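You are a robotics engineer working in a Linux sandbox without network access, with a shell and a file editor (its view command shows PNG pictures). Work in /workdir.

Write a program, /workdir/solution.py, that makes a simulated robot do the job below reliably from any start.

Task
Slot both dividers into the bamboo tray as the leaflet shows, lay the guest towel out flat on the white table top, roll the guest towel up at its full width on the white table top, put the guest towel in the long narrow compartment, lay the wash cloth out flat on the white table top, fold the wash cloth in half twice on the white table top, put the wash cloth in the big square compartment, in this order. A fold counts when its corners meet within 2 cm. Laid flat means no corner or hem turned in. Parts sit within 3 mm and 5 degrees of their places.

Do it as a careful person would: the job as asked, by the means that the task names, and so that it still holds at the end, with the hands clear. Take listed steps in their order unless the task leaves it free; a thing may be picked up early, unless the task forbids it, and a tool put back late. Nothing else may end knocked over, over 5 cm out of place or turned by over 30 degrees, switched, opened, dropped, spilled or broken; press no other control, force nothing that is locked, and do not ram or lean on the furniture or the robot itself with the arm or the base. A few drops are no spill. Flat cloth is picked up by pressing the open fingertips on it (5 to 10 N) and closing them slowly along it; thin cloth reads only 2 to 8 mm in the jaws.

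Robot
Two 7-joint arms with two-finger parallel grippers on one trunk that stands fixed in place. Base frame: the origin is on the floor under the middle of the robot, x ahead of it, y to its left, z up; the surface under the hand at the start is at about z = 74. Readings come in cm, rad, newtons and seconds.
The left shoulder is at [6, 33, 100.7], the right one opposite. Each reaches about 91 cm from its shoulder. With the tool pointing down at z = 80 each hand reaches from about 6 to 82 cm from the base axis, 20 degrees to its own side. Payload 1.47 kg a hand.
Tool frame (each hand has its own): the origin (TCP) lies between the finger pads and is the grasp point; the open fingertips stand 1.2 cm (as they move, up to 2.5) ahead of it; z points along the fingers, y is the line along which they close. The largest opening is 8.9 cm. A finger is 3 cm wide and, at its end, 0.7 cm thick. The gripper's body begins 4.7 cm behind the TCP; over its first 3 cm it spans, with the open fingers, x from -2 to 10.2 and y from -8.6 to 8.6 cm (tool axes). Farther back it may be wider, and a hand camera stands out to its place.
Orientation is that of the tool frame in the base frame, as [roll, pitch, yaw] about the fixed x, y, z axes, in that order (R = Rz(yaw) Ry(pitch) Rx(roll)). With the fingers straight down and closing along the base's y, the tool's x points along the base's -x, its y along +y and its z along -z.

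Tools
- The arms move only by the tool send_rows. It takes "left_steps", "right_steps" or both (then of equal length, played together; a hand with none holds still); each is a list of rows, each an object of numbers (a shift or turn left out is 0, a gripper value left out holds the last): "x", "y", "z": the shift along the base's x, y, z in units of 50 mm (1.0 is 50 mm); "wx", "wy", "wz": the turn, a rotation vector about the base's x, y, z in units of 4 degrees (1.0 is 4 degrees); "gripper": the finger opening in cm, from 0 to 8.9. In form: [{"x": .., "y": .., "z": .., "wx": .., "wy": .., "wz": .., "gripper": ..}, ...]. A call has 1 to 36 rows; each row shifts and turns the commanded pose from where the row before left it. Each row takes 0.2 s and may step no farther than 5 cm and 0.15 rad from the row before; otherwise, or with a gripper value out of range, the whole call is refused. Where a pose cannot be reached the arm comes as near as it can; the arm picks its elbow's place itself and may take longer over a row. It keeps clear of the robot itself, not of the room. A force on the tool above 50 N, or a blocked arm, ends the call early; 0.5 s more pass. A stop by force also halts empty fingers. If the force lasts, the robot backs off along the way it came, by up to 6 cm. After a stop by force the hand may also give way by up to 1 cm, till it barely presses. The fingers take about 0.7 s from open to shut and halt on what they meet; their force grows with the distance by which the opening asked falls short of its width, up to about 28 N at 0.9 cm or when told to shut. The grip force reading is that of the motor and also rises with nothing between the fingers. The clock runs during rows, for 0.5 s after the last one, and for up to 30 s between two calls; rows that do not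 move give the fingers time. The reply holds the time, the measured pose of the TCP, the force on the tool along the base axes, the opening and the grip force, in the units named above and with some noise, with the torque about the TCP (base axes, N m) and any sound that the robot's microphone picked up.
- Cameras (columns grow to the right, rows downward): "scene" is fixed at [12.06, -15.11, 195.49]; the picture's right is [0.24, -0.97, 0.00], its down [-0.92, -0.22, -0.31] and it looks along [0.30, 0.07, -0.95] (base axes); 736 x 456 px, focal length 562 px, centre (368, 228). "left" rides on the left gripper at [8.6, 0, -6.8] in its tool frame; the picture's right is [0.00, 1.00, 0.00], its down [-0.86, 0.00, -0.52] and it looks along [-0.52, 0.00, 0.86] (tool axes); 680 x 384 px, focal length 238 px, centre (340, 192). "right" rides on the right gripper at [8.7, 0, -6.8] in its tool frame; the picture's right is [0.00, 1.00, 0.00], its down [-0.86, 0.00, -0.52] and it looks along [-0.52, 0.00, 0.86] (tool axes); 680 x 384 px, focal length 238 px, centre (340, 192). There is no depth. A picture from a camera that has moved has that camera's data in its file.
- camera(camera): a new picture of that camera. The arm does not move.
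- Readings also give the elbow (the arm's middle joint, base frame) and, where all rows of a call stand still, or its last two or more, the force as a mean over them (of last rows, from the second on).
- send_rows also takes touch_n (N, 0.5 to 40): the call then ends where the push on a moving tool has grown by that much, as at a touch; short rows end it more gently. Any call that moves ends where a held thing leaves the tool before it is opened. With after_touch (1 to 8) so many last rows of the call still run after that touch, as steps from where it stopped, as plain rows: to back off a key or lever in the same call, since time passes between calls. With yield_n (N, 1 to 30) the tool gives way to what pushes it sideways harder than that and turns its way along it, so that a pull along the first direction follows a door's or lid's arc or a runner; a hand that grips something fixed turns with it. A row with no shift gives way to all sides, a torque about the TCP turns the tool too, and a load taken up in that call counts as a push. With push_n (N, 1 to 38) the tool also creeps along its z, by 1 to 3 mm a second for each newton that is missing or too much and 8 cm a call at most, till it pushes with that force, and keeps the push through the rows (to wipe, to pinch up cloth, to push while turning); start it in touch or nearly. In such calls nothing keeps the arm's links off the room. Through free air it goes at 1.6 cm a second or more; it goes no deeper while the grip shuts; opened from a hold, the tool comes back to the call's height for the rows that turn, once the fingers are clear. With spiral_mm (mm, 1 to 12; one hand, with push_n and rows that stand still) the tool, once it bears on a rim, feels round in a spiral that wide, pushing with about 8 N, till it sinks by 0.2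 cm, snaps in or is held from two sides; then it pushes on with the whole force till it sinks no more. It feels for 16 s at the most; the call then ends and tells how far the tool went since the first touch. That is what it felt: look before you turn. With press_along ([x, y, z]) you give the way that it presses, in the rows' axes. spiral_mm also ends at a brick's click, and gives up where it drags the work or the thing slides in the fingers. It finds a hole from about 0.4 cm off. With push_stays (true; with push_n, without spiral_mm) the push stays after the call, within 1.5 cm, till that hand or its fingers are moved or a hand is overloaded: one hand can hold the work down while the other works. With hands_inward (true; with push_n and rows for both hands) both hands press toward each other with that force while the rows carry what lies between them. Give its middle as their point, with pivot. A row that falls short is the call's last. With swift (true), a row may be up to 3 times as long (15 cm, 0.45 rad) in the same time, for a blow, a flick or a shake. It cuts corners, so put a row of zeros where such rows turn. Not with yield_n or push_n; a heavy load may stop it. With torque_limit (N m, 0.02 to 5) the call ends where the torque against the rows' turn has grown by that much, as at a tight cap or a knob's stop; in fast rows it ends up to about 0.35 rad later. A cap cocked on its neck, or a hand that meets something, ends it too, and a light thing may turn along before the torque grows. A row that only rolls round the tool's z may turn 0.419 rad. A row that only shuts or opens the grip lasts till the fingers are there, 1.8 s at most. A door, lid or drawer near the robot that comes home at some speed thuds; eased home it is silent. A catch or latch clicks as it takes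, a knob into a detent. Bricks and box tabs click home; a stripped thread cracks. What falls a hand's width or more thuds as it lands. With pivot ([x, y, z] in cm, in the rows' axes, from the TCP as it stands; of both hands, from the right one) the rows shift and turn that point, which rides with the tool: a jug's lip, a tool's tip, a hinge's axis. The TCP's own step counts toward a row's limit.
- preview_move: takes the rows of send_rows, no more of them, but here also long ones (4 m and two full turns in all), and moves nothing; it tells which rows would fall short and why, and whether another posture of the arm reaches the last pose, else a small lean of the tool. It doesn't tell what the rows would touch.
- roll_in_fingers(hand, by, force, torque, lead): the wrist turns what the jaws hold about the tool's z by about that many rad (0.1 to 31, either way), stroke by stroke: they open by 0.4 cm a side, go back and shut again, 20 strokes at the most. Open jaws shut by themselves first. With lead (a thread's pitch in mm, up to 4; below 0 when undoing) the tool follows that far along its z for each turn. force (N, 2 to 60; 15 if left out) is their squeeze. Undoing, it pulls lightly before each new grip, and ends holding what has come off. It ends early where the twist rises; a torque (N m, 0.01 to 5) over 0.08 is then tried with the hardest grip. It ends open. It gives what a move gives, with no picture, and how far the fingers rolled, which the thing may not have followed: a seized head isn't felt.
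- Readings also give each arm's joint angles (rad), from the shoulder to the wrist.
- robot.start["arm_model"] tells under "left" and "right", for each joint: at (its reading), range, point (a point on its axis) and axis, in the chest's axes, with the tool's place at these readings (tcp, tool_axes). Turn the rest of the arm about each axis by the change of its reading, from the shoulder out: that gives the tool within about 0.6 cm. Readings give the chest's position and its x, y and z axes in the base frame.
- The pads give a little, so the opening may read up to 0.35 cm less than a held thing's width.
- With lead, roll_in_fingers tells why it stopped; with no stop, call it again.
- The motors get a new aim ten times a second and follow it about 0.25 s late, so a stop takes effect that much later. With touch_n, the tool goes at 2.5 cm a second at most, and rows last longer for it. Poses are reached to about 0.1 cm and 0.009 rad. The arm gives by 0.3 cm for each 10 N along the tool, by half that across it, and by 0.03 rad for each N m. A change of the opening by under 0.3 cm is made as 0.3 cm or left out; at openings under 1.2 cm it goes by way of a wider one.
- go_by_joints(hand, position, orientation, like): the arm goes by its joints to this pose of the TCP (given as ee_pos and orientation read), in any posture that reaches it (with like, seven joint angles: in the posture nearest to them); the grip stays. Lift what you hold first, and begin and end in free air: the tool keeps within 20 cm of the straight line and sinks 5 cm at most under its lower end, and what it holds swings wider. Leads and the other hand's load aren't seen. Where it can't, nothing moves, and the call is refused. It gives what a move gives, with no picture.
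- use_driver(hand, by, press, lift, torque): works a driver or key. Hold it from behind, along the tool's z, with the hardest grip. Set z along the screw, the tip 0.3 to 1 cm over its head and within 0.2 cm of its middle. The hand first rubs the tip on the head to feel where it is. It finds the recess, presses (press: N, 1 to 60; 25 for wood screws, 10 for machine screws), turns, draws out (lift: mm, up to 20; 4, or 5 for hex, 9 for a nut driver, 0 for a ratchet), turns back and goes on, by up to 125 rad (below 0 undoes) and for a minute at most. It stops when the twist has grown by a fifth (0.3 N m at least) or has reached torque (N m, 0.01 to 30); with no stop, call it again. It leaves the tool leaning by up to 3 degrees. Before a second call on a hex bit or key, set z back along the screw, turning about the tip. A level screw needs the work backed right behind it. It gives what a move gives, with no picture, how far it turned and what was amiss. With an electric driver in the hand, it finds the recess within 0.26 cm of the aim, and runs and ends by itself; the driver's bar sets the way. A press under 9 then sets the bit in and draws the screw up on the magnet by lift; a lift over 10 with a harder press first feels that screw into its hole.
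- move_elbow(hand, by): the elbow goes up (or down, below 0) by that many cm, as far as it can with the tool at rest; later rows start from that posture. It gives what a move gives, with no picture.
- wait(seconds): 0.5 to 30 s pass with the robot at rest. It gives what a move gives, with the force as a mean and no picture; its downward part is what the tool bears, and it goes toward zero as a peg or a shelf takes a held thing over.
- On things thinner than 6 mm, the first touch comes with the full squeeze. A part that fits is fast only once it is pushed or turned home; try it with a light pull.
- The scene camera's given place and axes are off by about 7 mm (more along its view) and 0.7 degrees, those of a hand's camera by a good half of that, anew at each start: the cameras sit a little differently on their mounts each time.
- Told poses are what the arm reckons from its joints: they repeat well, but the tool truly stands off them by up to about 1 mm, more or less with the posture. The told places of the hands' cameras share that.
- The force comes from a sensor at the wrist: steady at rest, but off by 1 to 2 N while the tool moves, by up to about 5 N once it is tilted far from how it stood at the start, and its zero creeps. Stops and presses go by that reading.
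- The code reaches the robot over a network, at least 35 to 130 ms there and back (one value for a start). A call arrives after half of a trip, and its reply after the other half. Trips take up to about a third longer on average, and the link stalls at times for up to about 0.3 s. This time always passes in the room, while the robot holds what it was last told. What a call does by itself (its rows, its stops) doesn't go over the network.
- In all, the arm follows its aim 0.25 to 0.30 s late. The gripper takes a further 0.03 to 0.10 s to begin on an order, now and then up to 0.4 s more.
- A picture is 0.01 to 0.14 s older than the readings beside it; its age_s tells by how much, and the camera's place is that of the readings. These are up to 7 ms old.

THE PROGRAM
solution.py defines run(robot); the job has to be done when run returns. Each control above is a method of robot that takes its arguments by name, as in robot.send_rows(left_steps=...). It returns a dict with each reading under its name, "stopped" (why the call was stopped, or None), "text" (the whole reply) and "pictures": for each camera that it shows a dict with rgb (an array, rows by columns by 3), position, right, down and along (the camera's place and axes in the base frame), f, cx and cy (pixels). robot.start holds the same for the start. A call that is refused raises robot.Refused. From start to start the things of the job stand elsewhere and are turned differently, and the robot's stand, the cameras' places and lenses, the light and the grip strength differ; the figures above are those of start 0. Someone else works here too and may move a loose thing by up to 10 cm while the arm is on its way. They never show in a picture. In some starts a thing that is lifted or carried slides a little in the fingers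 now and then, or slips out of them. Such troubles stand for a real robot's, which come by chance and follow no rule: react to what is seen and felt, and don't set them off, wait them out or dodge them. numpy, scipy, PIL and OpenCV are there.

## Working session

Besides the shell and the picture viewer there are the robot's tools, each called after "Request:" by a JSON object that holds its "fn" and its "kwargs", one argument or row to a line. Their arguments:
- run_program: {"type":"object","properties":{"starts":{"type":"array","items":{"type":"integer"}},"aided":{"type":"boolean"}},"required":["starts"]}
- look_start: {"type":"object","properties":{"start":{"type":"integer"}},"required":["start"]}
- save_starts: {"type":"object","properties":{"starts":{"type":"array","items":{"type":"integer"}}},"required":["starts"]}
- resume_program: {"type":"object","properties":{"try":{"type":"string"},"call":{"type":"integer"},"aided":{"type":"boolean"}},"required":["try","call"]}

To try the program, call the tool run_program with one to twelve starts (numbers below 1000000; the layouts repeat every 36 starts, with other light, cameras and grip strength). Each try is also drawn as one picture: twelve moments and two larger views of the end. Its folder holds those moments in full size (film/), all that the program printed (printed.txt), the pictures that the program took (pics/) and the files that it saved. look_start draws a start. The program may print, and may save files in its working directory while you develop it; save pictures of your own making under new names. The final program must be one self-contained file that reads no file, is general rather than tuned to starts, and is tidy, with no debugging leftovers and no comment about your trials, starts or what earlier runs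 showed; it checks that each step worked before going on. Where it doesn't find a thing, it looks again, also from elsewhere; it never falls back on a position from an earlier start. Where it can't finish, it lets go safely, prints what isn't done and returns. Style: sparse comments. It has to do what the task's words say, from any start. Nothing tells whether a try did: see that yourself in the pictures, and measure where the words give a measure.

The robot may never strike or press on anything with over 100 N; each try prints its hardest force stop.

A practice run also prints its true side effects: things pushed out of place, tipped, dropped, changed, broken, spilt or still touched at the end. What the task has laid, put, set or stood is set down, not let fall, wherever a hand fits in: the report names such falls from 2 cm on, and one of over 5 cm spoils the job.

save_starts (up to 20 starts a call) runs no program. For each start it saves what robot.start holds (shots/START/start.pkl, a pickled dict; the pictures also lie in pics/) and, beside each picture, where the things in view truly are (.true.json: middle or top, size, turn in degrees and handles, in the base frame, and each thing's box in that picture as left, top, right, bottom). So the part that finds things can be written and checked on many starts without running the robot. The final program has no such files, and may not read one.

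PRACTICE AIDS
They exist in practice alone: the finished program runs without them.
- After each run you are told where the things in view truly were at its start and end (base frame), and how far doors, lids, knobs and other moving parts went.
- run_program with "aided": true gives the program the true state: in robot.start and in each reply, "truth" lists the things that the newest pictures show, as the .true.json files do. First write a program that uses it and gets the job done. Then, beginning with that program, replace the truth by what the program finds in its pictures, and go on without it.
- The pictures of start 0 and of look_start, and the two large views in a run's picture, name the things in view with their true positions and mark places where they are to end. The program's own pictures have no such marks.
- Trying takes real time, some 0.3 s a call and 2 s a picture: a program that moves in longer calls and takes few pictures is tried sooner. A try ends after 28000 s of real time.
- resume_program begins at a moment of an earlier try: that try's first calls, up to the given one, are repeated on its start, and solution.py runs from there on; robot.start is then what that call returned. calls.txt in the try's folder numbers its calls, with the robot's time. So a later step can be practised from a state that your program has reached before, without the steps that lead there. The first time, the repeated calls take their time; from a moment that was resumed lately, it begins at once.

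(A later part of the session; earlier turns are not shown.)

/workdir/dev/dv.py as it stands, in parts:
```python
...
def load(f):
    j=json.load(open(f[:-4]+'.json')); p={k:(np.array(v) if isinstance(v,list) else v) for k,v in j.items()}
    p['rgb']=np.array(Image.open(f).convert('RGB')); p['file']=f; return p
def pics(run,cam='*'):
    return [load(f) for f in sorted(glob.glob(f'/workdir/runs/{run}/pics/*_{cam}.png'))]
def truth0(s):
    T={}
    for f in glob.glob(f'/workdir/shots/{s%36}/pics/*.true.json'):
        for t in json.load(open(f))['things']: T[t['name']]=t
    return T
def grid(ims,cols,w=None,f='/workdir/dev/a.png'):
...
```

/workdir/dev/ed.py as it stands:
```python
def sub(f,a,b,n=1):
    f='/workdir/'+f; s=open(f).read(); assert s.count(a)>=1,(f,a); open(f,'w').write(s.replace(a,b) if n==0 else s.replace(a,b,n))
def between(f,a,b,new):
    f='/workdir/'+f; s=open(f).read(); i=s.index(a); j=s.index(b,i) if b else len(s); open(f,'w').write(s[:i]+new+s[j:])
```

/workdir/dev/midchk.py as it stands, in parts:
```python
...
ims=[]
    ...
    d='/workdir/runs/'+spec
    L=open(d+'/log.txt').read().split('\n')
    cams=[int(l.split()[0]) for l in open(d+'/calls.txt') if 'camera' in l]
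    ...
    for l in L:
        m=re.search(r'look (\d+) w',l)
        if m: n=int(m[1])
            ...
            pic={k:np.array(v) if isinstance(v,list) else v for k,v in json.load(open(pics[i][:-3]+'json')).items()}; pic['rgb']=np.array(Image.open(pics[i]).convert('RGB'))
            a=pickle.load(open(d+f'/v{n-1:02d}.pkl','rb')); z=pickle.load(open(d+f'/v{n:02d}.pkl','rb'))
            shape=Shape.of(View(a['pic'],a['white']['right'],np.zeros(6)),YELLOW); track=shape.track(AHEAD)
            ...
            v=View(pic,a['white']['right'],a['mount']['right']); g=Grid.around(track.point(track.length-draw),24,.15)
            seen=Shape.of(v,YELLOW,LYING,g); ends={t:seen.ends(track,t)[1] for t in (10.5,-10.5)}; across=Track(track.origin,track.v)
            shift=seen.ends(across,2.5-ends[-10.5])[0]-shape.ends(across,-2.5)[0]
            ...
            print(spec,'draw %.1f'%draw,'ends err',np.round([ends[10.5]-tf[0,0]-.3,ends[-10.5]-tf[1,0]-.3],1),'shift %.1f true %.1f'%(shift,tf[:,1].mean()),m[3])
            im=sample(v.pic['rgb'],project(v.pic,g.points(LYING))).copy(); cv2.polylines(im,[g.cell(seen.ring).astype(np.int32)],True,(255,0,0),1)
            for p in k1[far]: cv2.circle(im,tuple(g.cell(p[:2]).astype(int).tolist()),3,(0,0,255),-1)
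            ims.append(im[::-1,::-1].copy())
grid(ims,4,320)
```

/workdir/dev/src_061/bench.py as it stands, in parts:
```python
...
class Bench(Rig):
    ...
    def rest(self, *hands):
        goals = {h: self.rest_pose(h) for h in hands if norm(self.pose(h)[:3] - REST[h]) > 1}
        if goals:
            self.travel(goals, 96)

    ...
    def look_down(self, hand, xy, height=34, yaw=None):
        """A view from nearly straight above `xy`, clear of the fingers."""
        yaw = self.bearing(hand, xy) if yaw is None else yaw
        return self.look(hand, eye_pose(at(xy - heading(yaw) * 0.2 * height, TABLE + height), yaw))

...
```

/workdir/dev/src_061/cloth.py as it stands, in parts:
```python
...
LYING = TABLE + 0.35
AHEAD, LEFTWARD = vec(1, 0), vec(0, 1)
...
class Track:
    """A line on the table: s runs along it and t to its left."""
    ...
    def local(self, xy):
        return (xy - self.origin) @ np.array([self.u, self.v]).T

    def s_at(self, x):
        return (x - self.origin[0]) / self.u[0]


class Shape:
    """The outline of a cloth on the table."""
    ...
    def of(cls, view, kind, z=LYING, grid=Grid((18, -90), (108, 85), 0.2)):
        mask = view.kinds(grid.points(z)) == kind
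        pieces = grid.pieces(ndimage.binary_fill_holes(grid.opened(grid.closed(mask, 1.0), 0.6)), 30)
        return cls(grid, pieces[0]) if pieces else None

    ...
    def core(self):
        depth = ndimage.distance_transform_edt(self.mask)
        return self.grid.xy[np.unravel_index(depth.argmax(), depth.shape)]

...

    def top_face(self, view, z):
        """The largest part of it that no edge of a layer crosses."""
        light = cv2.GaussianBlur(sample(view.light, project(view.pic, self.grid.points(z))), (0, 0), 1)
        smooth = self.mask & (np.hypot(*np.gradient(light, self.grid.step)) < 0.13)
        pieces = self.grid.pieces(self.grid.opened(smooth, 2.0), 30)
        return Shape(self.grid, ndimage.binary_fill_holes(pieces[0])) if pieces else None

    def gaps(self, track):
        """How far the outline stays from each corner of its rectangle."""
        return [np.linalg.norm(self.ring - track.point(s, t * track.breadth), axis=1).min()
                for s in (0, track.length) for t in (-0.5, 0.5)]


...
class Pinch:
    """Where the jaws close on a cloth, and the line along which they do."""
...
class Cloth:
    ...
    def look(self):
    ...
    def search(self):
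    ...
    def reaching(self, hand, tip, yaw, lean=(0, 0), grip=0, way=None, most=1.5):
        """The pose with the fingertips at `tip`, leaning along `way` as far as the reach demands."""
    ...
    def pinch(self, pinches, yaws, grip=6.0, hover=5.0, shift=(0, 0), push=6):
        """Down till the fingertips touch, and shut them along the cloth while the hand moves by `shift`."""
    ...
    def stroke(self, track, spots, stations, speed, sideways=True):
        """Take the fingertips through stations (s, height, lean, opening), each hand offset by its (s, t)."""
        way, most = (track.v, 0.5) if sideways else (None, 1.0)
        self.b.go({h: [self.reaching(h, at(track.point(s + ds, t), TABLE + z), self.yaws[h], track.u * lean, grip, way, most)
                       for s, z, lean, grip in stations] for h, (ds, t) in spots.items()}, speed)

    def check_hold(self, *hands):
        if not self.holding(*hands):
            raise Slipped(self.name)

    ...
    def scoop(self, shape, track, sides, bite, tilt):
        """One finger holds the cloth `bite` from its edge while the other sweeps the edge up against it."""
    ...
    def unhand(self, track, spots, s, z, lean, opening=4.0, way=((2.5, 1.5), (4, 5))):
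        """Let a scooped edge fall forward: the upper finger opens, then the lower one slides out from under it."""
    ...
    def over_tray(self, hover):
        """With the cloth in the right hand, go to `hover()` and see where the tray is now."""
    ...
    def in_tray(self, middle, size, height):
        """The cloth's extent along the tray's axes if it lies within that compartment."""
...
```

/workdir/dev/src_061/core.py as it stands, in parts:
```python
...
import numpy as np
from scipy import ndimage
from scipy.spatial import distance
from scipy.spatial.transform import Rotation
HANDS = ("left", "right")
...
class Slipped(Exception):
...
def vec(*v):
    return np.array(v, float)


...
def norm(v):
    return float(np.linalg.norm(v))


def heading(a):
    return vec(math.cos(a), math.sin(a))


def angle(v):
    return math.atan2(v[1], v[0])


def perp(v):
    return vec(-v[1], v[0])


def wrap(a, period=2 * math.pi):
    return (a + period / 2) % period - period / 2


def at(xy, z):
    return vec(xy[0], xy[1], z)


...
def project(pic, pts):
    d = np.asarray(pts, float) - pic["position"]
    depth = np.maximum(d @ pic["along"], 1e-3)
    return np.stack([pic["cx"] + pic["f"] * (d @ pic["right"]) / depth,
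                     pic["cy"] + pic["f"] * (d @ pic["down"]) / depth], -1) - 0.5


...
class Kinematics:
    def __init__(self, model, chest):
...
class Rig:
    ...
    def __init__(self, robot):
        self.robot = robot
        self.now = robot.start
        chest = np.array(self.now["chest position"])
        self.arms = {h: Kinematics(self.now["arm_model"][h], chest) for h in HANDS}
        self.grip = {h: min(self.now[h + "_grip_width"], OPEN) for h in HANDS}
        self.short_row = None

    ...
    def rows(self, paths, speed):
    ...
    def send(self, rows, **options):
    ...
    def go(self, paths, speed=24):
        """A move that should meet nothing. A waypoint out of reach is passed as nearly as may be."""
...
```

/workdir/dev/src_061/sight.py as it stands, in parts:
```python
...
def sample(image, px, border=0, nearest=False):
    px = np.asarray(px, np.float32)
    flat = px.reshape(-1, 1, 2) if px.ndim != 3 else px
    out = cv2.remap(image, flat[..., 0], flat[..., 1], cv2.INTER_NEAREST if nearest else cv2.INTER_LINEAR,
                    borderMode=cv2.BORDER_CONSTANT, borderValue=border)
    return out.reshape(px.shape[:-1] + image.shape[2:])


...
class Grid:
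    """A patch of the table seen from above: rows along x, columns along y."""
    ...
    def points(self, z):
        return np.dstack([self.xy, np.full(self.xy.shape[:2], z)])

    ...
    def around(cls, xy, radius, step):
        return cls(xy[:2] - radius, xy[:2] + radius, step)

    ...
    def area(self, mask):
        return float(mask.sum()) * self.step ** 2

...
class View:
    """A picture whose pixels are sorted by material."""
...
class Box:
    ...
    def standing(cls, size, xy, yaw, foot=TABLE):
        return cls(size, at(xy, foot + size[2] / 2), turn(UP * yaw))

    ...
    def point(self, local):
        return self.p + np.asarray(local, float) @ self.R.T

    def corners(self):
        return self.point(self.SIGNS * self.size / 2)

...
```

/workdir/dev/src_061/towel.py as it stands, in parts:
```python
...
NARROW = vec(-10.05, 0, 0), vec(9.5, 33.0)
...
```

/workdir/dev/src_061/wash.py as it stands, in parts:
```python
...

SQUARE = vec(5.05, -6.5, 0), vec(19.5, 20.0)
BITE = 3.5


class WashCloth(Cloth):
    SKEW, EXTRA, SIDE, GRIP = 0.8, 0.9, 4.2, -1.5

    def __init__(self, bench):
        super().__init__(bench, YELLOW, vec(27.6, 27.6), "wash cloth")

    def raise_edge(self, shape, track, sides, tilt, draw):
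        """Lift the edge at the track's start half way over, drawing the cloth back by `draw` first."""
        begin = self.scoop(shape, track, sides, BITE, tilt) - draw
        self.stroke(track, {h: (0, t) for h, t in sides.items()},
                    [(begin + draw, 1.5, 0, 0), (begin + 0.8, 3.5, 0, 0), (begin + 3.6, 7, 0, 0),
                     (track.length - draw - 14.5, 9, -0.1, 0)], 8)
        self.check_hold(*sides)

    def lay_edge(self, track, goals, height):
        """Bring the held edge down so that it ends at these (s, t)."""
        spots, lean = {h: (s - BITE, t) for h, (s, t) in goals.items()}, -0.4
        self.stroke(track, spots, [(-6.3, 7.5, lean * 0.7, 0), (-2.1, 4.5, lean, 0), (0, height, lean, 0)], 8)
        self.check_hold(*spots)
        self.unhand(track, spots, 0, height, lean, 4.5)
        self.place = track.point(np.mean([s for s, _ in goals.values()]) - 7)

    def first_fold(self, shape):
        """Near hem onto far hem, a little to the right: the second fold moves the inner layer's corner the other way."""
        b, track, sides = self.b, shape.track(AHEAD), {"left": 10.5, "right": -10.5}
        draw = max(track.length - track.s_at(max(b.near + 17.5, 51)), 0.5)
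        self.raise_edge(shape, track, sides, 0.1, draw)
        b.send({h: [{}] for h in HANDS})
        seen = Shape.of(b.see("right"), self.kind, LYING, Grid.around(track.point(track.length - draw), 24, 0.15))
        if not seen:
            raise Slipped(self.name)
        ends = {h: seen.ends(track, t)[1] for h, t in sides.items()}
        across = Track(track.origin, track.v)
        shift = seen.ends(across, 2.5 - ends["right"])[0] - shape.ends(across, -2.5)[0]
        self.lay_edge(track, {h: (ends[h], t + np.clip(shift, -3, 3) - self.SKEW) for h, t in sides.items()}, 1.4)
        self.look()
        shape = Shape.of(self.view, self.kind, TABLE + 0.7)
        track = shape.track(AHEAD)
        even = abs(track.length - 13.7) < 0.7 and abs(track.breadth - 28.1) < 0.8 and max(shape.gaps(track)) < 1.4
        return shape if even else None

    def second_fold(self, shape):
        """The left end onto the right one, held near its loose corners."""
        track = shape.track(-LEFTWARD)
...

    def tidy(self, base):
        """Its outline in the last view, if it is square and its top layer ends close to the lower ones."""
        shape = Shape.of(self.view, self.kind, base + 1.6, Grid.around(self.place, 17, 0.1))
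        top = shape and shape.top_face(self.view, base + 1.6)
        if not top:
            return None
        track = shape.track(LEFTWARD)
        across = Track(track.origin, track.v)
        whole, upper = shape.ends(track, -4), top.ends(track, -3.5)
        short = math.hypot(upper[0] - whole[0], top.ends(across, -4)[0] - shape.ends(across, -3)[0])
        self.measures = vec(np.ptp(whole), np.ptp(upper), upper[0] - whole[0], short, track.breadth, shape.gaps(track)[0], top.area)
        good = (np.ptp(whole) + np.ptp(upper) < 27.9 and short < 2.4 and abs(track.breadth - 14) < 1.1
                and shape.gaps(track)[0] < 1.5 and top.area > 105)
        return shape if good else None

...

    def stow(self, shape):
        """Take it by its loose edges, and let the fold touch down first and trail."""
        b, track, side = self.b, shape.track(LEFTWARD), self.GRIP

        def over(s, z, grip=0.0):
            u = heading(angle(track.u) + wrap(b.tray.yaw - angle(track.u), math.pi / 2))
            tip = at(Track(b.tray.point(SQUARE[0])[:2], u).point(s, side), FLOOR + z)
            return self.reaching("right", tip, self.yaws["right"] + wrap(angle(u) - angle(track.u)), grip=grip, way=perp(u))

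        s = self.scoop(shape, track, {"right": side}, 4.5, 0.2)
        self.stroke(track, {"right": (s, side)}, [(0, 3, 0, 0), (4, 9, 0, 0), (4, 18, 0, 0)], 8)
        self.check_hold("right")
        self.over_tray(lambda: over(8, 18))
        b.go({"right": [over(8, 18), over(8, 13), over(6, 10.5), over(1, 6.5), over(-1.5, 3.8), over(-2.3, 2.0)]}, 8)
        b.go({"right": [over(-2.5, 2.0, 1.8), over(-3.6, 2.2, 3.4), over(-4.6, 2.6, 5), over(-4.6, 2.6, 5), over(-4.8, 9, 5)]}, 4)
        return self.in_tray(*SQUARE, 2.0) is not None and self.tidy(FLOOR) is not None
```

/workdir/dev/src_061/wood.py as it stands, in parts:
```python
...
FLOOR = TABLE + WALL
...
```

```bash
cd /workdir; cat dev/ed.py; cat dev/dv.py | head -60; python3 - <<'E'
import sys; sys.path[:0]=['/workdir/dev','/workdir/src']
from dv import truth0
from wash import *
r=[]
for s in range(36):
    try: t=truth0(s)
    except Exception as e: print(s,'none'); continue
    tr=Box.standing(TRAY,t['bamboo tray']['centre'],math.radians(t['bamboo tray']['yaw']))
    p=tr.point(SQUARE[0])[:2]; n=tr.point(NARROW[0])[:2]
    r.append((round(norm(p-vec(6,-33)),1),s,p.round(0).tolist(),round(t['bamboo tray']['yaw']),round(norm(n-vec(6,-33)),1)))
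for x in sorted(r)[-8:]: print(x)
print(sorted(r)[:3]); print(max(x[4] for x in r))
E
```

```text
def sub(f,a,b,n=1):
    f='/workdir/'+f; s=open(f).read(); assert s.count(a)>=1,(f,a); open(f,'w').write(s.replace(a,b) if n==0 else s.replace(a,b,n))
def between(f,a,b,new):
    f='/workdir/'+f; s=open(f).read(); i=s.index(a); j=s.index(b,i) if b else len(s); open(f,'w').write(s[:i]+new+s[j:])
import sys; sys.path.insert(0,'/workdir/src')
from core import *
import pickle, time
from PIL import Image
np.set_printoptions(precision=2,suppress=True,linewidth=160)
def truth(rig):
    return {t['name']:t for t in rig.now.get('truth',[])}
def ortho(pic,x0,x1,y0,y1,z=74.2,s=10):
    xs=x1-(np.arange(int((x1-x0)*s))+.5)/s; ys=y1-(np.arange(int((y1-y0)*s))+.5)/s
    P=np.stack([*np.meshgrid(xs,ys,indexing='ij'),np.full((len(xs),len(ys)),z)],-1)
    uv=project(pic,P).astype(np.float32)
    return cv2.remap(pic['rgb'],uv[...,0],uv[...,1],cv2.INTER_CUBIC)
_n=[0]
def snap(rig,cam,tag='',names=('guest towel','wash cloth'),quiet=False):
    pic=rig.picture(cam); T=truth(rig)
    _n[0]+=1
    im=pic['rgb'].copy()
    for n in names:
        if n in T:
            for i,c in enumerate(T[n]['own_corners']):
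                u=project(pic,vec(*c)); 
                if np.abs(u).max()<3000: cv2.circle(im,tuple(int(v) for v in u),2,(255,0,0),-1); cv2.putText(im,str(i),(int(u[0])+3,int(u[1])),0,.4,(255,0,0),1)
    cv2.putText(im,f'{_n[0]} {tag}',(5,20),0,.7,(0,0,255),2)
    Image.fromarray(im).save(f's{_n[0]:02d}.png')
    pickle.dump(dict(pic=pic,now={k:v for k,v in rig.now.items() if k!='pictures'},tag=tag,cam=cam),open(f's{_n[0]:02d}.pkl','wb'))
    if not quiet and names[0] in T: print(_n[0],tag,{k:v for k,v in T[names[0]].items() if k not in('name','corners')})
    return pic
def st(rig,h,tag=''):
    print(tag,h,rig.pose(h),'w',rig.width(h),'F',rig.force(h),'t',rig.now['t'],(rig.now['stopped'] or '')[:45])
def pinch(rig,h,xy,yaw,w=4.0,lean=(0,0),push=7,z0=81):
    P=pose(at(xy,z0),yaw,lean,w)
    rig.move({h:[moved(P,dz=6),P]}); 
    rig.move({h:moved(P,dz=-10)},touch_n=4); st(rig,h,'touch')
    rig.send({h:[dict(gripper=float(g)) for g in [w,w,*np.linspace(w,0,8),0,0]]},push_n=push); st(rig,h,'shut')
def corners(rig,n='guest towel'):
    return np.array(truth(rig)[n]['own_corners'])
def sides(c): return np.round([norm(c[i]-c[(i+1)%4]) for i in range(4)],1)

_Rig=Rig
class Rig(_Rig):
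    def __init__(self,robot):
        if 'arm_model' not in robot.start or 'left_ee_pos' not in robot.start:
            s=robot.wait(seconds=0.5); s['arm_model']=pickle.load(open('/workdir/shots/0/start.pkl','rb'))['arm_model']
            robot.start=s
        super().__init__(robot)
        for h in HANDS:
            if self.now[h+'_grasp_force']>8: self.grip[h]=0.0
def pin(rig,spec,w=6.0,push=7,z0=80,hi=8,n=6):
    # spec: hand -> (xy,yaw,lean)
    P={h:pose(at(s[0],z0),s[1],s[2],w) for h,s in spec.items()}
    rig.move({h:[moved(p,dz=hi),p] for h,p in P.items()})
    for h,p in P.items():
        rig.move({h:moved(p,dz=76.0-z0)},touch_n=3)
    rig.send({h:[dict(gripper=float(g)) for g in [w,*np.linspace(w,0,n),0]] for h in P},push_n=push)
    for h in P: st(rig,h,'shut')
def cyaw(rig,h,xy,d,away=None):
    b=rig.bearing(h,xy); ys=[b+wrap(angle(d)+s*math.pi/2-b) for s in (1,-1)]
    if away is not None: return min(ys,key=lambda y:heading(y)@unit(away-xy)+(abs(y-b)>2.6)*9)
    return min(ys,key=lambda y:abs(y-b))
def both(rig): return rig.pose('left'),rig.pose('right')
(59.3, 26, [63.0, -49.0], -6, 43.5)
(59.4, 28, [53.0, -70.0], -89, 57.2)
(59.9, 2, [56.0, -66.0], -5, 43.6)
(61.3, 1, [63.0, -55.0], -2, 45.0)
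(61.6, 7, [60.0, -63.0], 7, 45.7)
(61.8, 31, [63.0, -58.0], 0, 45.4)
(62.5, 18, [65.0, -52.0], -6, 46.5)
(62.9, 11, [67.0, -47.0], 94, 63.2)
[(35.4, 14, [40.0, -41.0], -172, 51.9), (36.8, 33, [37.0, -14.0], -177, 48.6), (38.7, 24, [39.0, -53.0], -103, 43.2)]
63.2
```

```bash
cd /workdir; python3 - <<'E'
import sys; sys.path[:0]=['/workdir/dev']
from ed import *
sub('src/cloth.py','''    def top_face(self, view, z):''','''    def far_edge(self, track, sides):
        """Where the straight line that most of its far edge follows meets these side offsets."""
        s, side = track.local(self.ring).T
        ts = [t for t in np.arange(min(sides), max(sides), 0.7) if np.abs(side - t).min() < 0.5]
        slope, offset = stats.siegelslopes([s[np.abs(side - t) < 0.5].max() for t in ts], ts)
        return [offset + slope * t for t in sides]

    def top_face(self, view, z):''')
sub('src/core.py','from scipy import ndimage\n','from scipy import ndimage, stats\n')
s=open('src/wash.py').read().replace('BITE = 3.5\n','').replace('BITE','bite')
open('src/wash.py','w').write(s)
between('src/wash.py','    SKEW, EXTRA','    def tidy','''    def __init__(self, bench):
        super().__init__(bench, YELLOW, vec(27.6, 27.6), "wash cloth")

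    def raise_edge(self, shape, track, sides, bite, tilt, draw):
        """Lift the edge at the track's start half way over, drawing the cloth back by `draw` first."""
        begin = self.scoop(shape, track, sides, bite, tilt) - draw
        self.stroke(track, {h: (0, t) for h, t in sides.items()},
                    [(begin + draw, 1.5, 0, 0), (begin + 0.8, 3.5, 0, 0), (begin + 3.6, 7, 0, 0),
                     (track.length - draw - 11 - bite, 9, -0.1, 0)], 8)
        self.check_hold(*sides)

    def lay_edge(self, track, goals, bite, height):
        """Bring the held edge down so that it ends at these (s, t)."""
        spots, lean = {h: (s - bite, t) for h, (s, t) in goals.items()}, -0.4
        self.stroke(track, spots, [(-6.3, 7.5, lean * 0.7, 0), (-2.1, 4.5, lean, 0), (0, height, lean, 0)], 8)
        self.check_hold(*spots)
        self.unhand(track, spots, 0, height, lean, 4.5)
        self.place = track.point(np.mean([s for s, _ in goals.values()]) - 7)

    def first_fold(self, shape):
        """Near hem onto far hem, a little to the right: the second fold moves the inner layer's corner the other way."""
        b, track, sides, bite = self.b, shape.track(AHEAD), {"left": 10.5, "right": -10.5}, 3.1
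        draw = max(track.length - track.s_at(max(b.near + 17.5, 51)), 0.5)
        self.raise_edge(shape, track, sides, bite, 0.1, draw)
        b.send({h: [{}] for h in HANDS})
        seen = Shape.of(b.see("right"), self.kind, LYING, Grid.around(track.point(track.length - draw), 24, 0.15))
        if not seen or seen.area < 100:
            raise Slipped(self.name)
        ends = dict(zip(sides, seen.far_edge(track, list(sides.values()))))
        across = Track(track.origin, track.v)
        shift = np.clip(seen.ends(across, 2.5 - ends["right"])[0] - shape.ends(across, -2.5)[0], -3, 3)
        self.lay_edge(track, {h: (ends[h], t + shift - 1.0) for h, t in sides.items()}, bite, 1.4)
        self.look()
        shape = Shape.of(self.view, self.kind, TABLE + 0.7)
        track = shape.track(AHEAD)
        even = abs(track.length - 13.7) < 0.7 and abs(track.breadth - 28.2) < 0.8 and max(shape.gaps(track)) < 1.5
        return shape if even else None

    def second_fold(self, shape):
        """The left end onto the right one, held near its loose corners."""
        track, side, bite = shape.track(-LEFTWARD), 4.2, 3.5
        self.b.rest("right")
        self.raise_edge(shape, track, {"left": side}, bite, 0.14, 0)
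        self.lay_edge(track, {"left": (shape.ends(track, side)[1] + 0.9, side)}, bite, 1.9)
        self.b.rest("left")
        self.view = self.b.look_down("right", self.place, 30, 0.9)
        return self.tidy(TABLE)

''')
between('src/wash.py','    def stow(self','','''    WAY, SPOT, PATH, END, SHIFT = 1, (1.0, 1.5), ((-4.5, 7), (-1, 2.8), (0, 1.4)), 1.4, 3.0

    def stow(self, shape):
        """Pinch a ridge through all its layers, and lower it so that the hems touch down first and trail."""
        b, track = self.b, shape.track(LEFTWARD)
        line, spot = Track(track.point(track.length / 2), track.v if self.WAY else track.u), self.SPOT
        yaw = b.yaw("right", line.origin, angle(line.v), math.pi)

        def over(s, z, grip=0.0):
            u = heading(angle(line.u) + wrap(b.tray.yaw - angle(line.u), math.pi / 2))
            tip = at(Track(b.tray.point(SQUARE[0])[:2], u).point(spot[0] + s, spot[1]), FLOOR + z)
            return self.reaching("right", tip, yaw + wrap(angle(u) - angle(line.u)), grip=grip, way=perp(u))

        if not self.pinch({"right": Pinch(line.point(*spot), line.u)}, {"right": yaw}, 8.0, 6, push=8):
            raise Slipped(self.name)
        self.stroke(line, {"right": spot}, [(0, 3, 0, 0), (0, 18, 0, 0)], 8)
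        self.over_tray(lambda: over(self.PATH[0][0], 18))
        b.go({"right": [over(self.PATH[0][0], 18)] + [over(*p) for p in self.PATH]}, 8)
        b.go({"right": [over(self.SHIFT * k, self.END, 2 + 6.5 * k) for k in np.linspace(0, 1, 8)[1:]] + [over(self.SHIFT, self.END, 8.5)]}, 8)
        b.go({"right": over(self.SHIFT, 9, 8.5)}, 10)
        return self.in_tray(*SQUARE, 2.0) is not None and self.tidy(FLOOR) is not None
''')
sub('src/wash.py','vec(19.5, 20.0)\n\n\nclass','vec(19.5, 20.0)\n\n\nclass')
sub('dev/midchk.py',"ends={t:seen.ends(track,t)[1] for t in (10.5,-10.5)}","ends=dict(zip((10.5,-10.5),seen.far_edge(track,(10.5,-10.5))))")
sub('dev/midchk.py',"grid(ims,4,320)","grid(ims[:16],4,320)")
s=open('dev/build.py').read()
if 'dup' not in s:
    s+='''
import ast,collections
t=ast.parse('\\n'.join(out)); names=[]
for n in t.body:
    if isinstance(n,(ast.FunctionDef,ast.ClassDef)): names.append(n.name)
    elif isinstance(n,ast.Assign): names+=[k.id for g in n.targets for k in ast.walk(g) if isinstance(k,ast.Name)]
print('dup',[k for k,v in collections.Counter(names).items() if v>1])
'''
    open('dev/build.py','w').write(s)
E
python3 dev/build.py /tmp/x.py; head -12 src/wash.py; cd runs; python3 ../dev/midchk.py 062_* 063_* 064_* 2>&1 | cut -c1-120
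```

```text
dup []
from towel import *

# ---------------------------------------------------------------- the wash cloth

SQUARE = vec(5.05, -6.5, 0), vec(19.5, 20.0)


class WashCloth(Cloth):
    def __init__(self, bench):
        super().__init__(bench, YELLOW, vec(27.6, 27.6), "wash cloth")

    def raise_edge(self, shape, track, sides, bite, tilt, draw):
062_start0 draw 11.8 ends err [ 0.4 -0.5] shift 0.1 true 0.3 [ 0.3 -1.6] [-0.3 -0.9]
062_start1 draw 13.7 ends err [ 0.3 -0.5] shift -0.4 true -0.3 [ 0.7 -0.6] [-0.5 -0.6]
062_start1 draw 13.8 ends err [ 1.  -0.5] shift -0.7 true -0.4 [ 0.  -1.3] [-1.1 -0.5]
062_start10 draw 16.9 ends err [ 0.1 -0.4] shift 0.1 true -0.5 [-0.1 -0.4] [-0.1 -0.7]
062_start11 draw 16.4 ends err [-0.3 -0.5] shift 0.5 true 0.2 [-0.7 -0.2] [ 0.  -0.2]
062_start12 draw 14.7 ends err [-0.1 -0.5] shift 0.0 true -0.2 [ 0.3 -0.6] [-0.4 -0.5]
062_start14 draw 12.9 ends err [ 0.  -0.4] shift 0.1 true 0.3 [ 0.3 -1.1] [-0.3 -0.4]
062_start2 draw 12.6 ends err [-0.2  0. ] shift 0.2 true 0.1 [ 0.2 -0.8] [0. 0.]
062_start2 draw 13.2 ends err [0.2 0. ] shift 0.4 true 0.4 [ 0.3 -0.9] [-0.4 -0.5]
062_start3 draw 13.6 ends err [ 0.2 -0.5] shift 0.3 true 0.2 [ 0.2 -1.3] [-0.2 -1.2]
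062_start4 draw 13.1 ends err [-0.5  0.5] shift 0.1 true 0.1 [-7.3 -1.5] [-4.4 -0.4]
062_start4 draw 12.9 ends err [ 0.6 -0.2] shift -0.3 true 0.1 [-0.4 -1.1] [-0.6 -0.4]
062_start5 draw 12.4 ends err [ 0.9 -0.3] shift -0.1 true 0.1 [ 0.9 -1.5] [-0.4 -0.4]
062_start6 draw 13.1 ends err [ 1.  -0.7] shift -0.8 true -0.2 [ 0.4 -1.8] [-1.  -1.1]
062_start8 draw 12.4 ends err [ 0.5 -0.6] shift -0.3 true -0.2 [ 0.4 -1.1] [-0.6 -0.8]
063_start0 draw 16.7 ends err [ 0.3 -1.1] shift 0.3 true -0.0 [ 0.1 -0.5] [-0.7 -1.1]
063_start1 draw 13.7 ends err [ 1.1 -0.8] shift -1.1 true -0.8 [ 0.4 -2.1] [-0.8 -1.2]
063_start10 draw 14.7 ends err [ 0.3 -0.3] shift -0.1 true -0.1 [ 0.7 -1.4] [-0.6 -1.2]
063_start11 draw 13.6 ends err [ 0.4 -1.8] shift -0.5 true -0.1 [-4.3  0. ] [-1.2  1.5]
063_start12 draw 16.1 ends err [ 0.4 -0.8] shift -0.1 true 0.0 [ 0.4 -1.4] [-0.8 -1.2]
063_start14 draw 15.9 ends err [-0.3  0.1] shift 0.6 true 0.0 [ 0.1 -1.1] [-0.3 -0.6]
063_start15 draw 17.3 ends err [ 0.7 -0.4] shift -0.1 true -0.1 [ 1.2 -1.5] [-0.8 -1.1]
063_start2 draw 12.6 ends err [ 0.1 -0.3] shift -0.1 true 0.1 [ 0.5 -1.2] [-0.2 -0.6]
063_start4 draw 13.7 ends err [ 0.4 -0.6] shift 0.2 true 0.2 [-0.1 -1.5] [-0.7 -1.2]
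063_start5 draw 12.8 ends err [ 0.4 -0.7] shift 0.1 true 0.1 [ 0.8 -1.1] [-0.5 -1.1]
063_start5 draw 16.6 ends err [ 0.4 -0.8] shift -0.0 true 0.3 [ 0.7 -1.7] [-0.7 -1.6]
063_start6 draw 15.4 ends err [-0.3 -1.3] shift 0.3 true -0.3 [-3.2 -0.1] [-0.2  1.8]
063_start8 draw 12.2 ends err [ 1.1 -0.2] shift 1.0 true 1.0 [ 1.2 -0.9] [-0.1 -0.6]
064_start17 draw 15.7 ends err [-0.  -0.5] shift 0.3 true -0.2 [-5.3 -0.7] [-6.5 -0.7]
064_start18 draw 13.2 ends err [ 0.2 -0.3] shift 0.4 true 0.9 [ 2.2 -2.3] [-0.7 -1.5]
064_start20 draw 16.1 ends err [ 0.3 -0.9] shift 0.1 true 0.0 [ 0.6 -0.5] [-0.3 -0.9]
064_start21 draw 12.0 ends err [ 0.9 -0.6] shift -0.4 true -0.6 [ 0.5 -1.5] [-0.9 -0.9]
064_start22 draw 13.1 ends err [ 0.4 -0.5] shift 0.2 true -0.0 [ 0.6 -1.3] [-0.2 -1. ]
064_start23 draw 12.0 ends err [ 0.4 -0.6] shift 0.2 true 0.5 [ 0.6 -1.3] [-0.4 -0.5]
064_start24 draw 16.9 ends err [-0.  -0.3] shift 0.4 true -0.2 [0. 0.] [-0.3 -0.7]
064_start24 draw 16.8 ends err [ 1. -1.] shift -0.2 true -0.5 [ 0.4 -1.9] [-1.  -0.6]
064_start25 draw 13.5 ends err [ 0.2 -0.6] shift -0.5 true -0.2 [ 0.7 -1.4] [-0.9 -0.6]
064_start26 draw 12.8 ends err [ 0.5 -0.3] shift 0.3 true 0.5 [-4.8 -2.7] [-5.9 -1.2]
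064_start27 draw 15.3 ends err [ 0.2 -1.5] shift -0.2 true -0.2 [-3.2 -0.6] [-1.2  0.1]
064_start27 draw 16.6 ends err [ 0.3 -0.5] shift 0.2 true 0.4 [-12.  -5.] [-4.3 -1.6]
064_start29 draw 16.7 ends err [ 0.3 -0.5] shift 0.1 true 0.1 [ 0.2 -1.2] [-1.1 -1.4]
064_start30 draw 12.7 ends err [ 1.2 -0.4] shift -0.0 true 0.3 [ 1.6 -2.1] [-0.4 -1.5]
064_start30 draw 12.8 ends err [ 0.8 -0.4] shift 0.0 true 0.4 [ 1.2 -1.6] [-0.4 -1.4]
```

```bash
cd /workdir; python3 - <<'E'
import sys; sys.path[:0]=['/workdir/dev']
from ed import *
s=open('dev/midchk.py').read()
s=s.replace("            im=sample(","""            old=[seen.ends(track,t)[1] for t in (10.5,-10.5)]; near=sorted(np.argsort(k0[:,0])[:2],key=lambda j:-k0[j,1]); tn=track.local(k1[near,:2]); t0=track.local(k0[far,:2])
            R.append([ends[10.5]-ends[-10.5],old[0]-old[1],(t0[0,0]-t0[1,0])*.77,(tf[0,0]-tf[1,0])*.77,(tn[0,0]-tn[1,0])*.77,np.mean(list(ends.values()))-tf[:,0].mean(),np.mean(old)-tf[:,0].mean(),(tn-tf)[:,0].mean()])
            im=sample(""").replace("ims=[]","ims=[];R=[]")+"""
R=np.array(R); R=R[(np.abs(R[:,1])<2.5)&(np.abs(R[:,-1])<1.2)]; print('seen old before farTrue nearTrue meanerr olderr folderr'); print(R.round(1)); print(R.mean(0),R.std(0)); print(np.corrcoef(R.T).round(2))
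"""
open('dev/midchk2.py','w').write(s)
E
cd runs; python3 ../dev/midchk2.py 062_* 063_* 064_* 2>&1 | tail -48 | cut -c1-140
```

```text
064_start30 draw 12.7 ends err [ 1.2 -0.4] shift -0.0 true 0.3 [ 1.6 -2.1] [-0.4 -1.5]
064_start30 draw 12.8 ends err [ 0.8 -0.4] shift 0.0 true 0.4 [ 1.2 -1.6] [-0.4 -1.4]
seen old before farTrue nearTrue meanerr olderr folderr
[[-0.3 -0.3  0.2 -0.9 -0.5  0.3  0.2 -0. ]
 [-0.2 -0.1 -0.3 -0.8  0.1  0.2  0.1  0.1]
 [ 0.2  0.1 -0.5 -1.  -0.2  0.5  0.3 -0.6]
 [ 0.  -0.   0.6 -0.4 -0.4  0.1  0.3 -0. ]
 [-0.  -0.3  0.3 -0.2 -0.7 -0.1 -0.1 -0.4]
 [-0.4 -0.2 -0.4 -0.7 -0.1  0.   0.1  0. ]
 [-0.4 -0.4  0.1 -0.6 -0.2  0.1  0.   0. ]
 [-1.  -0.7  0.3 -0.6 -0.4  0.2  0.1  0.1]
 [ 0.  -0.2  0.8 -0.2  0.4  0.4  0.2 -0. ]
 [-0.  -0.1 -0.1 -0.5 -0.2  0.2  0.1 -0. ]
 [-0.   0.   0.1 -0.6 -0.5  0.5  0.3 -0.5]
 [-0.5 -0.5 -0.6 -1.3 -0.3  0.6  0.3  0.3]
 [ 0.2 -0.2 -0.5 -1.2 -0.1  0.5  0.2 -0.3]
 [-0.3 -0.4 -0.6 -1.1 -0.3  0.2  0.1 -0.1]
 [-0.1 -0.3 -0.3 -1.2 -0.6 -0.1  0.  -0.2]
 [ 0.5  0.5 -0.1 -1.1 -0.2  0.5  0.4 -0.3]
 [-0.   0.1  0.  -0.5  0.5  0.3  0.3  0.2]
 [-0.3 -0.3 -0.2 -1.2 -0.2  0.1  0.2 -0. ]
 [-0.5 -0.4  0.2 -0.   0.3  0.2  0.2 -0.1]
 [-0.1 -0.1 -0.1 -0.9  0.7  0.4  0.4  0.2]
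 [-0.7 -0.6  0.1 -0.8 -0.2  0.2  0.1  0.2]
 [-0.3 -0.4 -0.1 -0.9 -0.5  0.2  0.2 -0.4]
 [-0.1 -0.3  0.  -0.9  0.1  0.1  0.2  0.1]
 [-0.1 -0.2 -0.1 -1.1  0.   0.1  0.1  0. ]
 [-1.7 -1.7 -0.1 -2.3 -1.3  0.7  0.5  0.5]
 [-1.4 -1.4 -0.6 -1.5  0.8  0.2  0.2  0.8]
 [ 0.3 -0.3  0.3 -0.8 -0.  -0.   0.1  0. ]
 [ 0.1  0.1 -0.2 -1.1  0.   0.4  0.3 -0.2]
 [-0.2 -0.5 -0.3 -0.9 -0.3  0.2  0.3  0.2]
 [-0.5 -0.6 -0.1 -1.2 -0.4  0.2  0.2  0.1]
 [-0.7 -0.4  0.5 -0.7 -0.6  0.2  0.1 -0.1]
 [ 0.3  0.2 -0.2 -1.3 -0.2  0.3  0.4 -0.3]
 [-0.6 -0.3 -0.4 -1.1  0.2  0.1 -0.1 -0.1]
 [-0.3 -0.1 -0.3 -0.9  0.1  0.2  0.2 -0.2]
 [-0.  -0.1  0.  -1.3  0.2  0.7  0.5  0.5]
 [-0.3 -0.2  0.2 -1.2  0.   0.5  0.4  0.4]]
[-0.26 -0.29 -0.06 -0.91 -0.14  0.27  0.2  -0.  ] [0.44 0.38 0.33 0.41 0.4  0.2  0.14 0.28]
[[ 1.    0.91  0.1   0.38  0.21 -0.07  0.04 -0.61]
 [ 0.91  1.    0.11  0.44  0.27 -0.03  0.03 -0.61]
 [ 0.1   0.11  1.    0.54 -0.13 -0.13 -0.03 -0.04]
 [ 0.38  0.44  0.54  1.    0.25 -0.46 -0.47 -0.39]
 [ 0.21  0.27 -0.13  0.25  1.    0.04  0.02  0.27]
 [-0.07 -0.03 -0.13 -0.46  0.04  1.    0.82  0.22]
 [ 0.04  0.03 -0.03 -0.47  0.02  0.82  1.    0.29]
 [-0.61 -0.61 -0.04 -0.39  0.27  0.22  0.29  1.  ]]
```

View /workdir/dev/a.png

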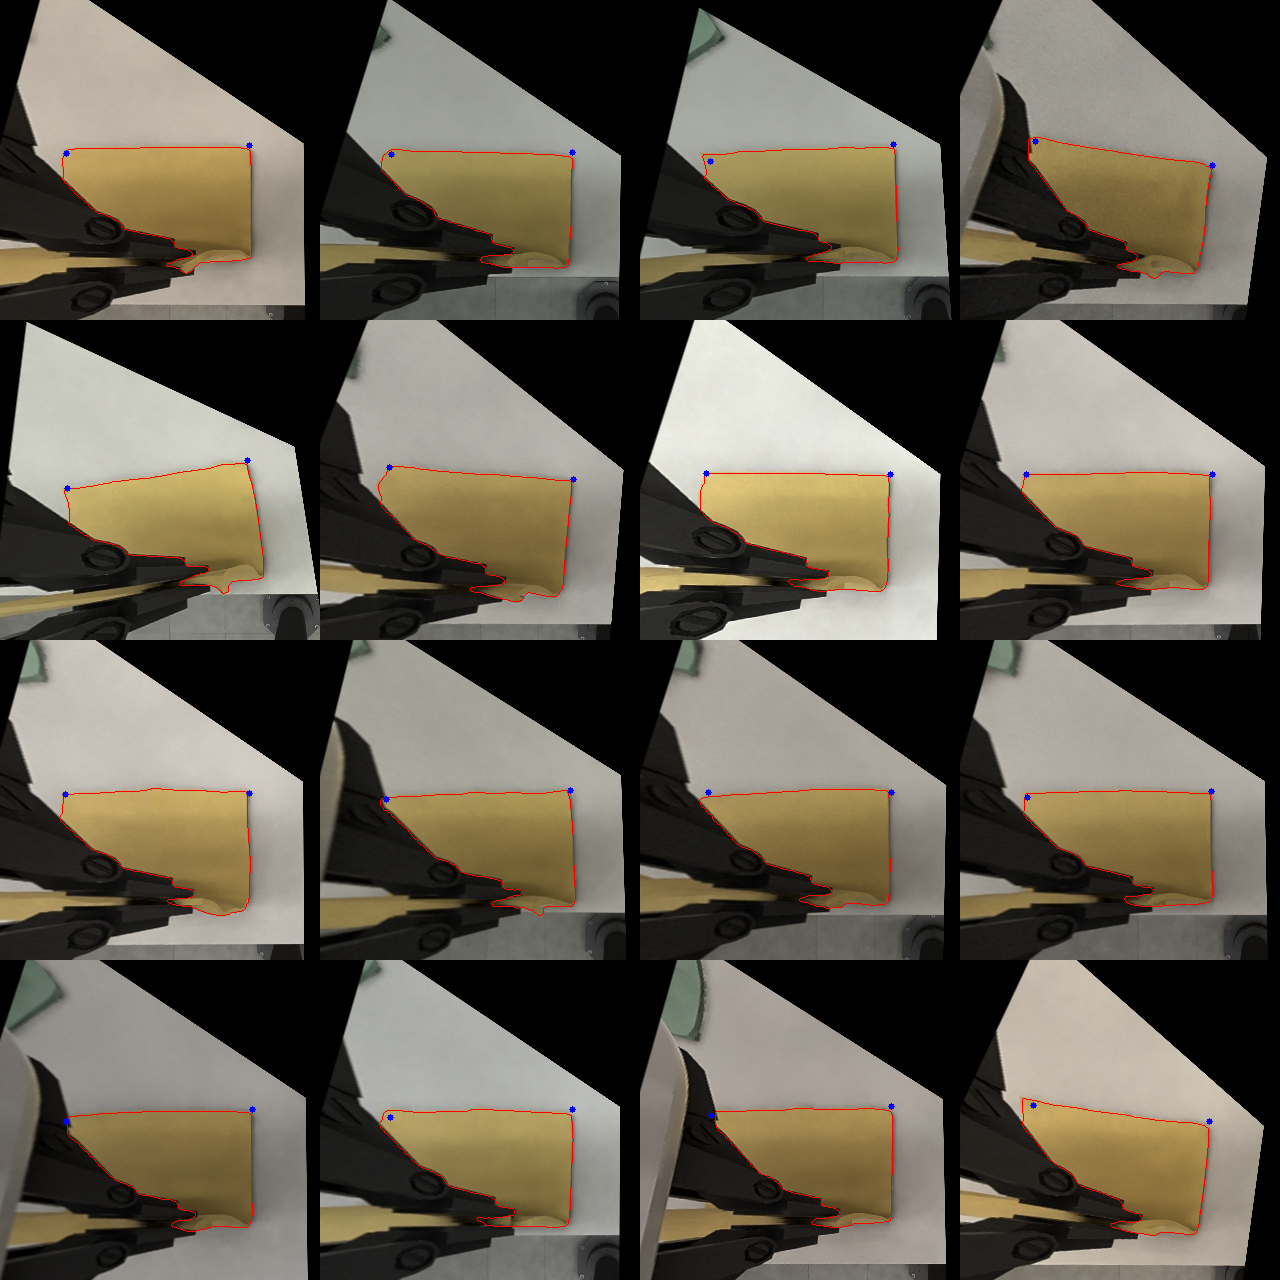

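```bash
cd /workdir; cat > dev/f1chk.py <<'E'
import sys,glob,re,json,pickle; sys.path[:0]=['/workdir/dev','/workdir/src']
from dv import grid
from wash import *
ims=[];rows=[]
for spec in sys.argv[1:]:
    d='/workdir/runs/'+spec
    for l in open(d+'/log.txt'):
        m=re.search(r'look (\d+) w',l)
        if m: n=int(m[1])
        m=re.match(r'\[(\d+) .*FOLD1 (\S+) (\S+ \S+) (.*)',l)
        if m:
            z=pickle.load(open(d+f'/v{n:02d}.pkl','rb'))
            v=View(z['pic'],z['white']['right'],np.zeros(6)); s0=Shape.of(v,YELLOW); sh=Shape.of(v,YELLOW,TABLE+.7,Grid.around(s0.middle,22,.15))
            tr=sh.track(AHEAD)
            light=cv2.GaussianBlur(sample(v.light,project(v.pic,sh.grid.points(TABLE+.7))),(0,0),1)
            g=np.hypot(*np.gradient(light,sh.grid.step))
            inner=ndimage.distance_transform_edt(sh.mask)*sh.grid.step>2.0
            e=[sh.grid.area(inner&(g>k)) for k in (.06,.09,.13)]
            rows.append((e[1],spec,m[2],m[3],m[4],np.round(e,1)))
            ims.append((e[1],np.clip(g*1200,0,255).astype(np.uint8)[::-1,::-1,None].repeat(3,2).copy()))
for r in sorted(rows,key=lambda r:-r[0]): print(*r[1:])
grid([i for _,i in sorted(ims,key=lambda r:-r[0])[:15]],5,250)
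E
cd runs; python3 ../dev/f1chk.py 062_* 063_* 064_* 2>&1 | cut -c1-140
```

```text
064_start27 False 15.0x27.6 gap1.7 [-12.  -5.] [-4.3 -1.6] [109.1  85.3  61.2]
064_start17 True 13.5x28.0 gap0.7 [-5.3 -0.7] [-6.5 -0.7] [104.1  82.7  64.8]
062_start4 True 13.4x28.1 gap1.2 [-7.3 -1.5] [-4.4 -0.4] [88.  64.9 44. ]
064_start26 True 13.4x28.0 gap1.3 [-4.8 -2.7] [-5.9 -1.2] [90.9 61.2 33.5]
063_start11 False 15.2x27.9 gap1.0 [-4.3  0. ] [-1.2  1.5] [33.  27.2 19.3]
063_start6 False 14.6x27.6 gap1.3 [-3.2 -0.1] [-0.2  1.8] [26.3 16.9 11.9]
064_start18 False 14.0x28.6 gap1.7 [ 2.2 -2.3] [-0.7 -1.5] [20.9 10.5  5. ]
064_start27 False 14.6x27.8 gap1.1 [-3.2 -0.6] [-1.2  0.1] [18.7 10.4  9. ]
064_start24 True 14.0x28.2 gap1.2 [ 0.4 -1.9] [-1.  -0.6] [9.1 2.9 0.4]
064_start30 False 13.9x28.5 gap1.5 [ 1.6 -2.1] [-0.4 -1.5] [10.6  2.7  0.4]
063_start15 True 14.0x28.3 gap1.0 [ 1.2 -1.5] [-0.8 -1.1] [11.8  2.6  0. ]
062_start1 True 13.7x28.2 gap0.7 [ 0.  -1.3] [-1.1 -0.5] [8.7 2.  0. ]
063_start8 True 14.0x28.2 gap1.0 [ 1.2 -0.9] [-0.1 -0.6] [12.   1.7  0.4]
062_start8 True 13.8x28.1 gap0.8 [ 0.4 -1.1] [-0.6 -0.8] [7.4 1.6 0.3]
063_start4 True 13.6x28.4 gap0.7 [-0.1 -1.5] [-0.7 -1.2] [4.2 0.4 0. ]
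062_start10 True 13.9x28.0 gap0.8 [-0.1 -0.4] [-0.1 -0.7] [4.7 0.4 0. ]
064_start29 True 13.9x28.4 gap1.0 [ 0.2 -1.2] [-1.1 -1.4] [5.  0.2 0. ]
063_start5 True 13.8x28.6 gap1.1 [ 0.7 -1.7] [-0.7 -1.6] [3.  0.2 0. ]
063_start12 True 13.9x28.3 gap1.0 [ 0.4 -1.4] [-0.8 -1.2] [3.4 0.1 0. ]
064_start23 True 13.9x28.2 gap0.9 [ 0.6 -1.3] [-0.4 -0.5] [1.9 0.1 0. ]
062_start1 True 13.9x28.2 gap0.8 [ 0.7 -0.6] [-0.5 -0.6] [3.6 0.1 0. ]
063_start0 True 13.7x28.2 gap0.6 [ 0.1 -0.5] [-0.7 -1.1] [4.7 0.1 0. ]
062_start0 True 13.8x28.3 gap1.1 [ 0.3 -1.6] [-0.3 -0.9] [2.8 0.  0. ]
062_start6 True 13.7x28.4 gap1.1 [ 0.4 -1.8] [-1.  -1.1] [5.7 0.  0. ]
063_start10 True 13.9x28.5 gap1.0 [ 0.7 -1.4] [-0.6 -1.2] [4. 0. 0.]
062_start11 True 13.8x27.8 gap0.5 [-0.7 -0.2] [ 0.  -0.2] [3.2 0.  0. ]
062_start12 True 13.8x28.2 gap0.6 [ 0.3 -0.6] [-0.4 -0.5] [0. 0. 0.]
062_start14 True 13.7x28.2 gap0.7 [ 0.3 -1.1] [-0.3 -0.4] [0. 0. 0.]
062_start2 True 13.7x28.1 gap0.5 [ 0.2 -0.8] [0. 0.] [0. 0. 0.]
062_start2 True 13.8x27.8 gap0.5 [ 0.3 -0.9] [-0.4 -0.5] [0. 0. 0.]
062_start3 True 13.8x28.4 gap0.7 [ 0.2 -1.3] [-0.2 -1.2] [0.4 0.  0. ]
062_start4 True 13.6x28.2 gap0.8 [-0.4 -1.1] [-0.6 -0.4] [5.6 0.  0. ]
062_start5 True 13.9x28.2 gap1.1 [ 0.9 -1.5] [-0.4 -0.4] [0. 0. 0.]
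063_start1 True 13.7x28.6 gap1.0 [ 0.4 -2.1] [-0.8 -1.2] [2.7 0.  0. ]
063_start14 True 13.7x28.1 gap0.6 [ 0.1 -1.1] [-0.3 -0.6] [0.5 0.  0. ]
063_start2 True 13.8x28.4 gap0.8 [ 0.5 -1.2] [-0.2 -0.6] [0. 0. 0.]
063_start5 True 13.8x28.4 gap0.8 [ 0.8 -1.1] [-0.5 -1.1] [0.7 0.  0. ]
064_start20 True 13.7x28.1 gap0.6 [ 0.6 -0.5] [-0.3 -0.9] [1.5 0.  0. ]
064_start21 True 13.8x28.4 gap1.0 [ 0.5 -1.5] [-0.9 -0.9] [5.2 0.  0. ]
064_start22 True 13.8x28.3 gap0.7 [ 0.6 -1.3] [-0.2 -1. ] [0. 0. 0.]
064_start24 True 13.8x28.0 gap0.6 [0. 0.] [-0.3 -0.7] [2.2 0.  0. ]
064_start25 True 13.7x28.3 gap0.9 [ 0.7 -1.4] [-0.9 -0.6] [0.6 0.  0. ]
064_start30 True 13.9x28.5 gap1.2 [ 1.2 -1.6] [-0.4 -1.4] [2. 0. 0.]
```

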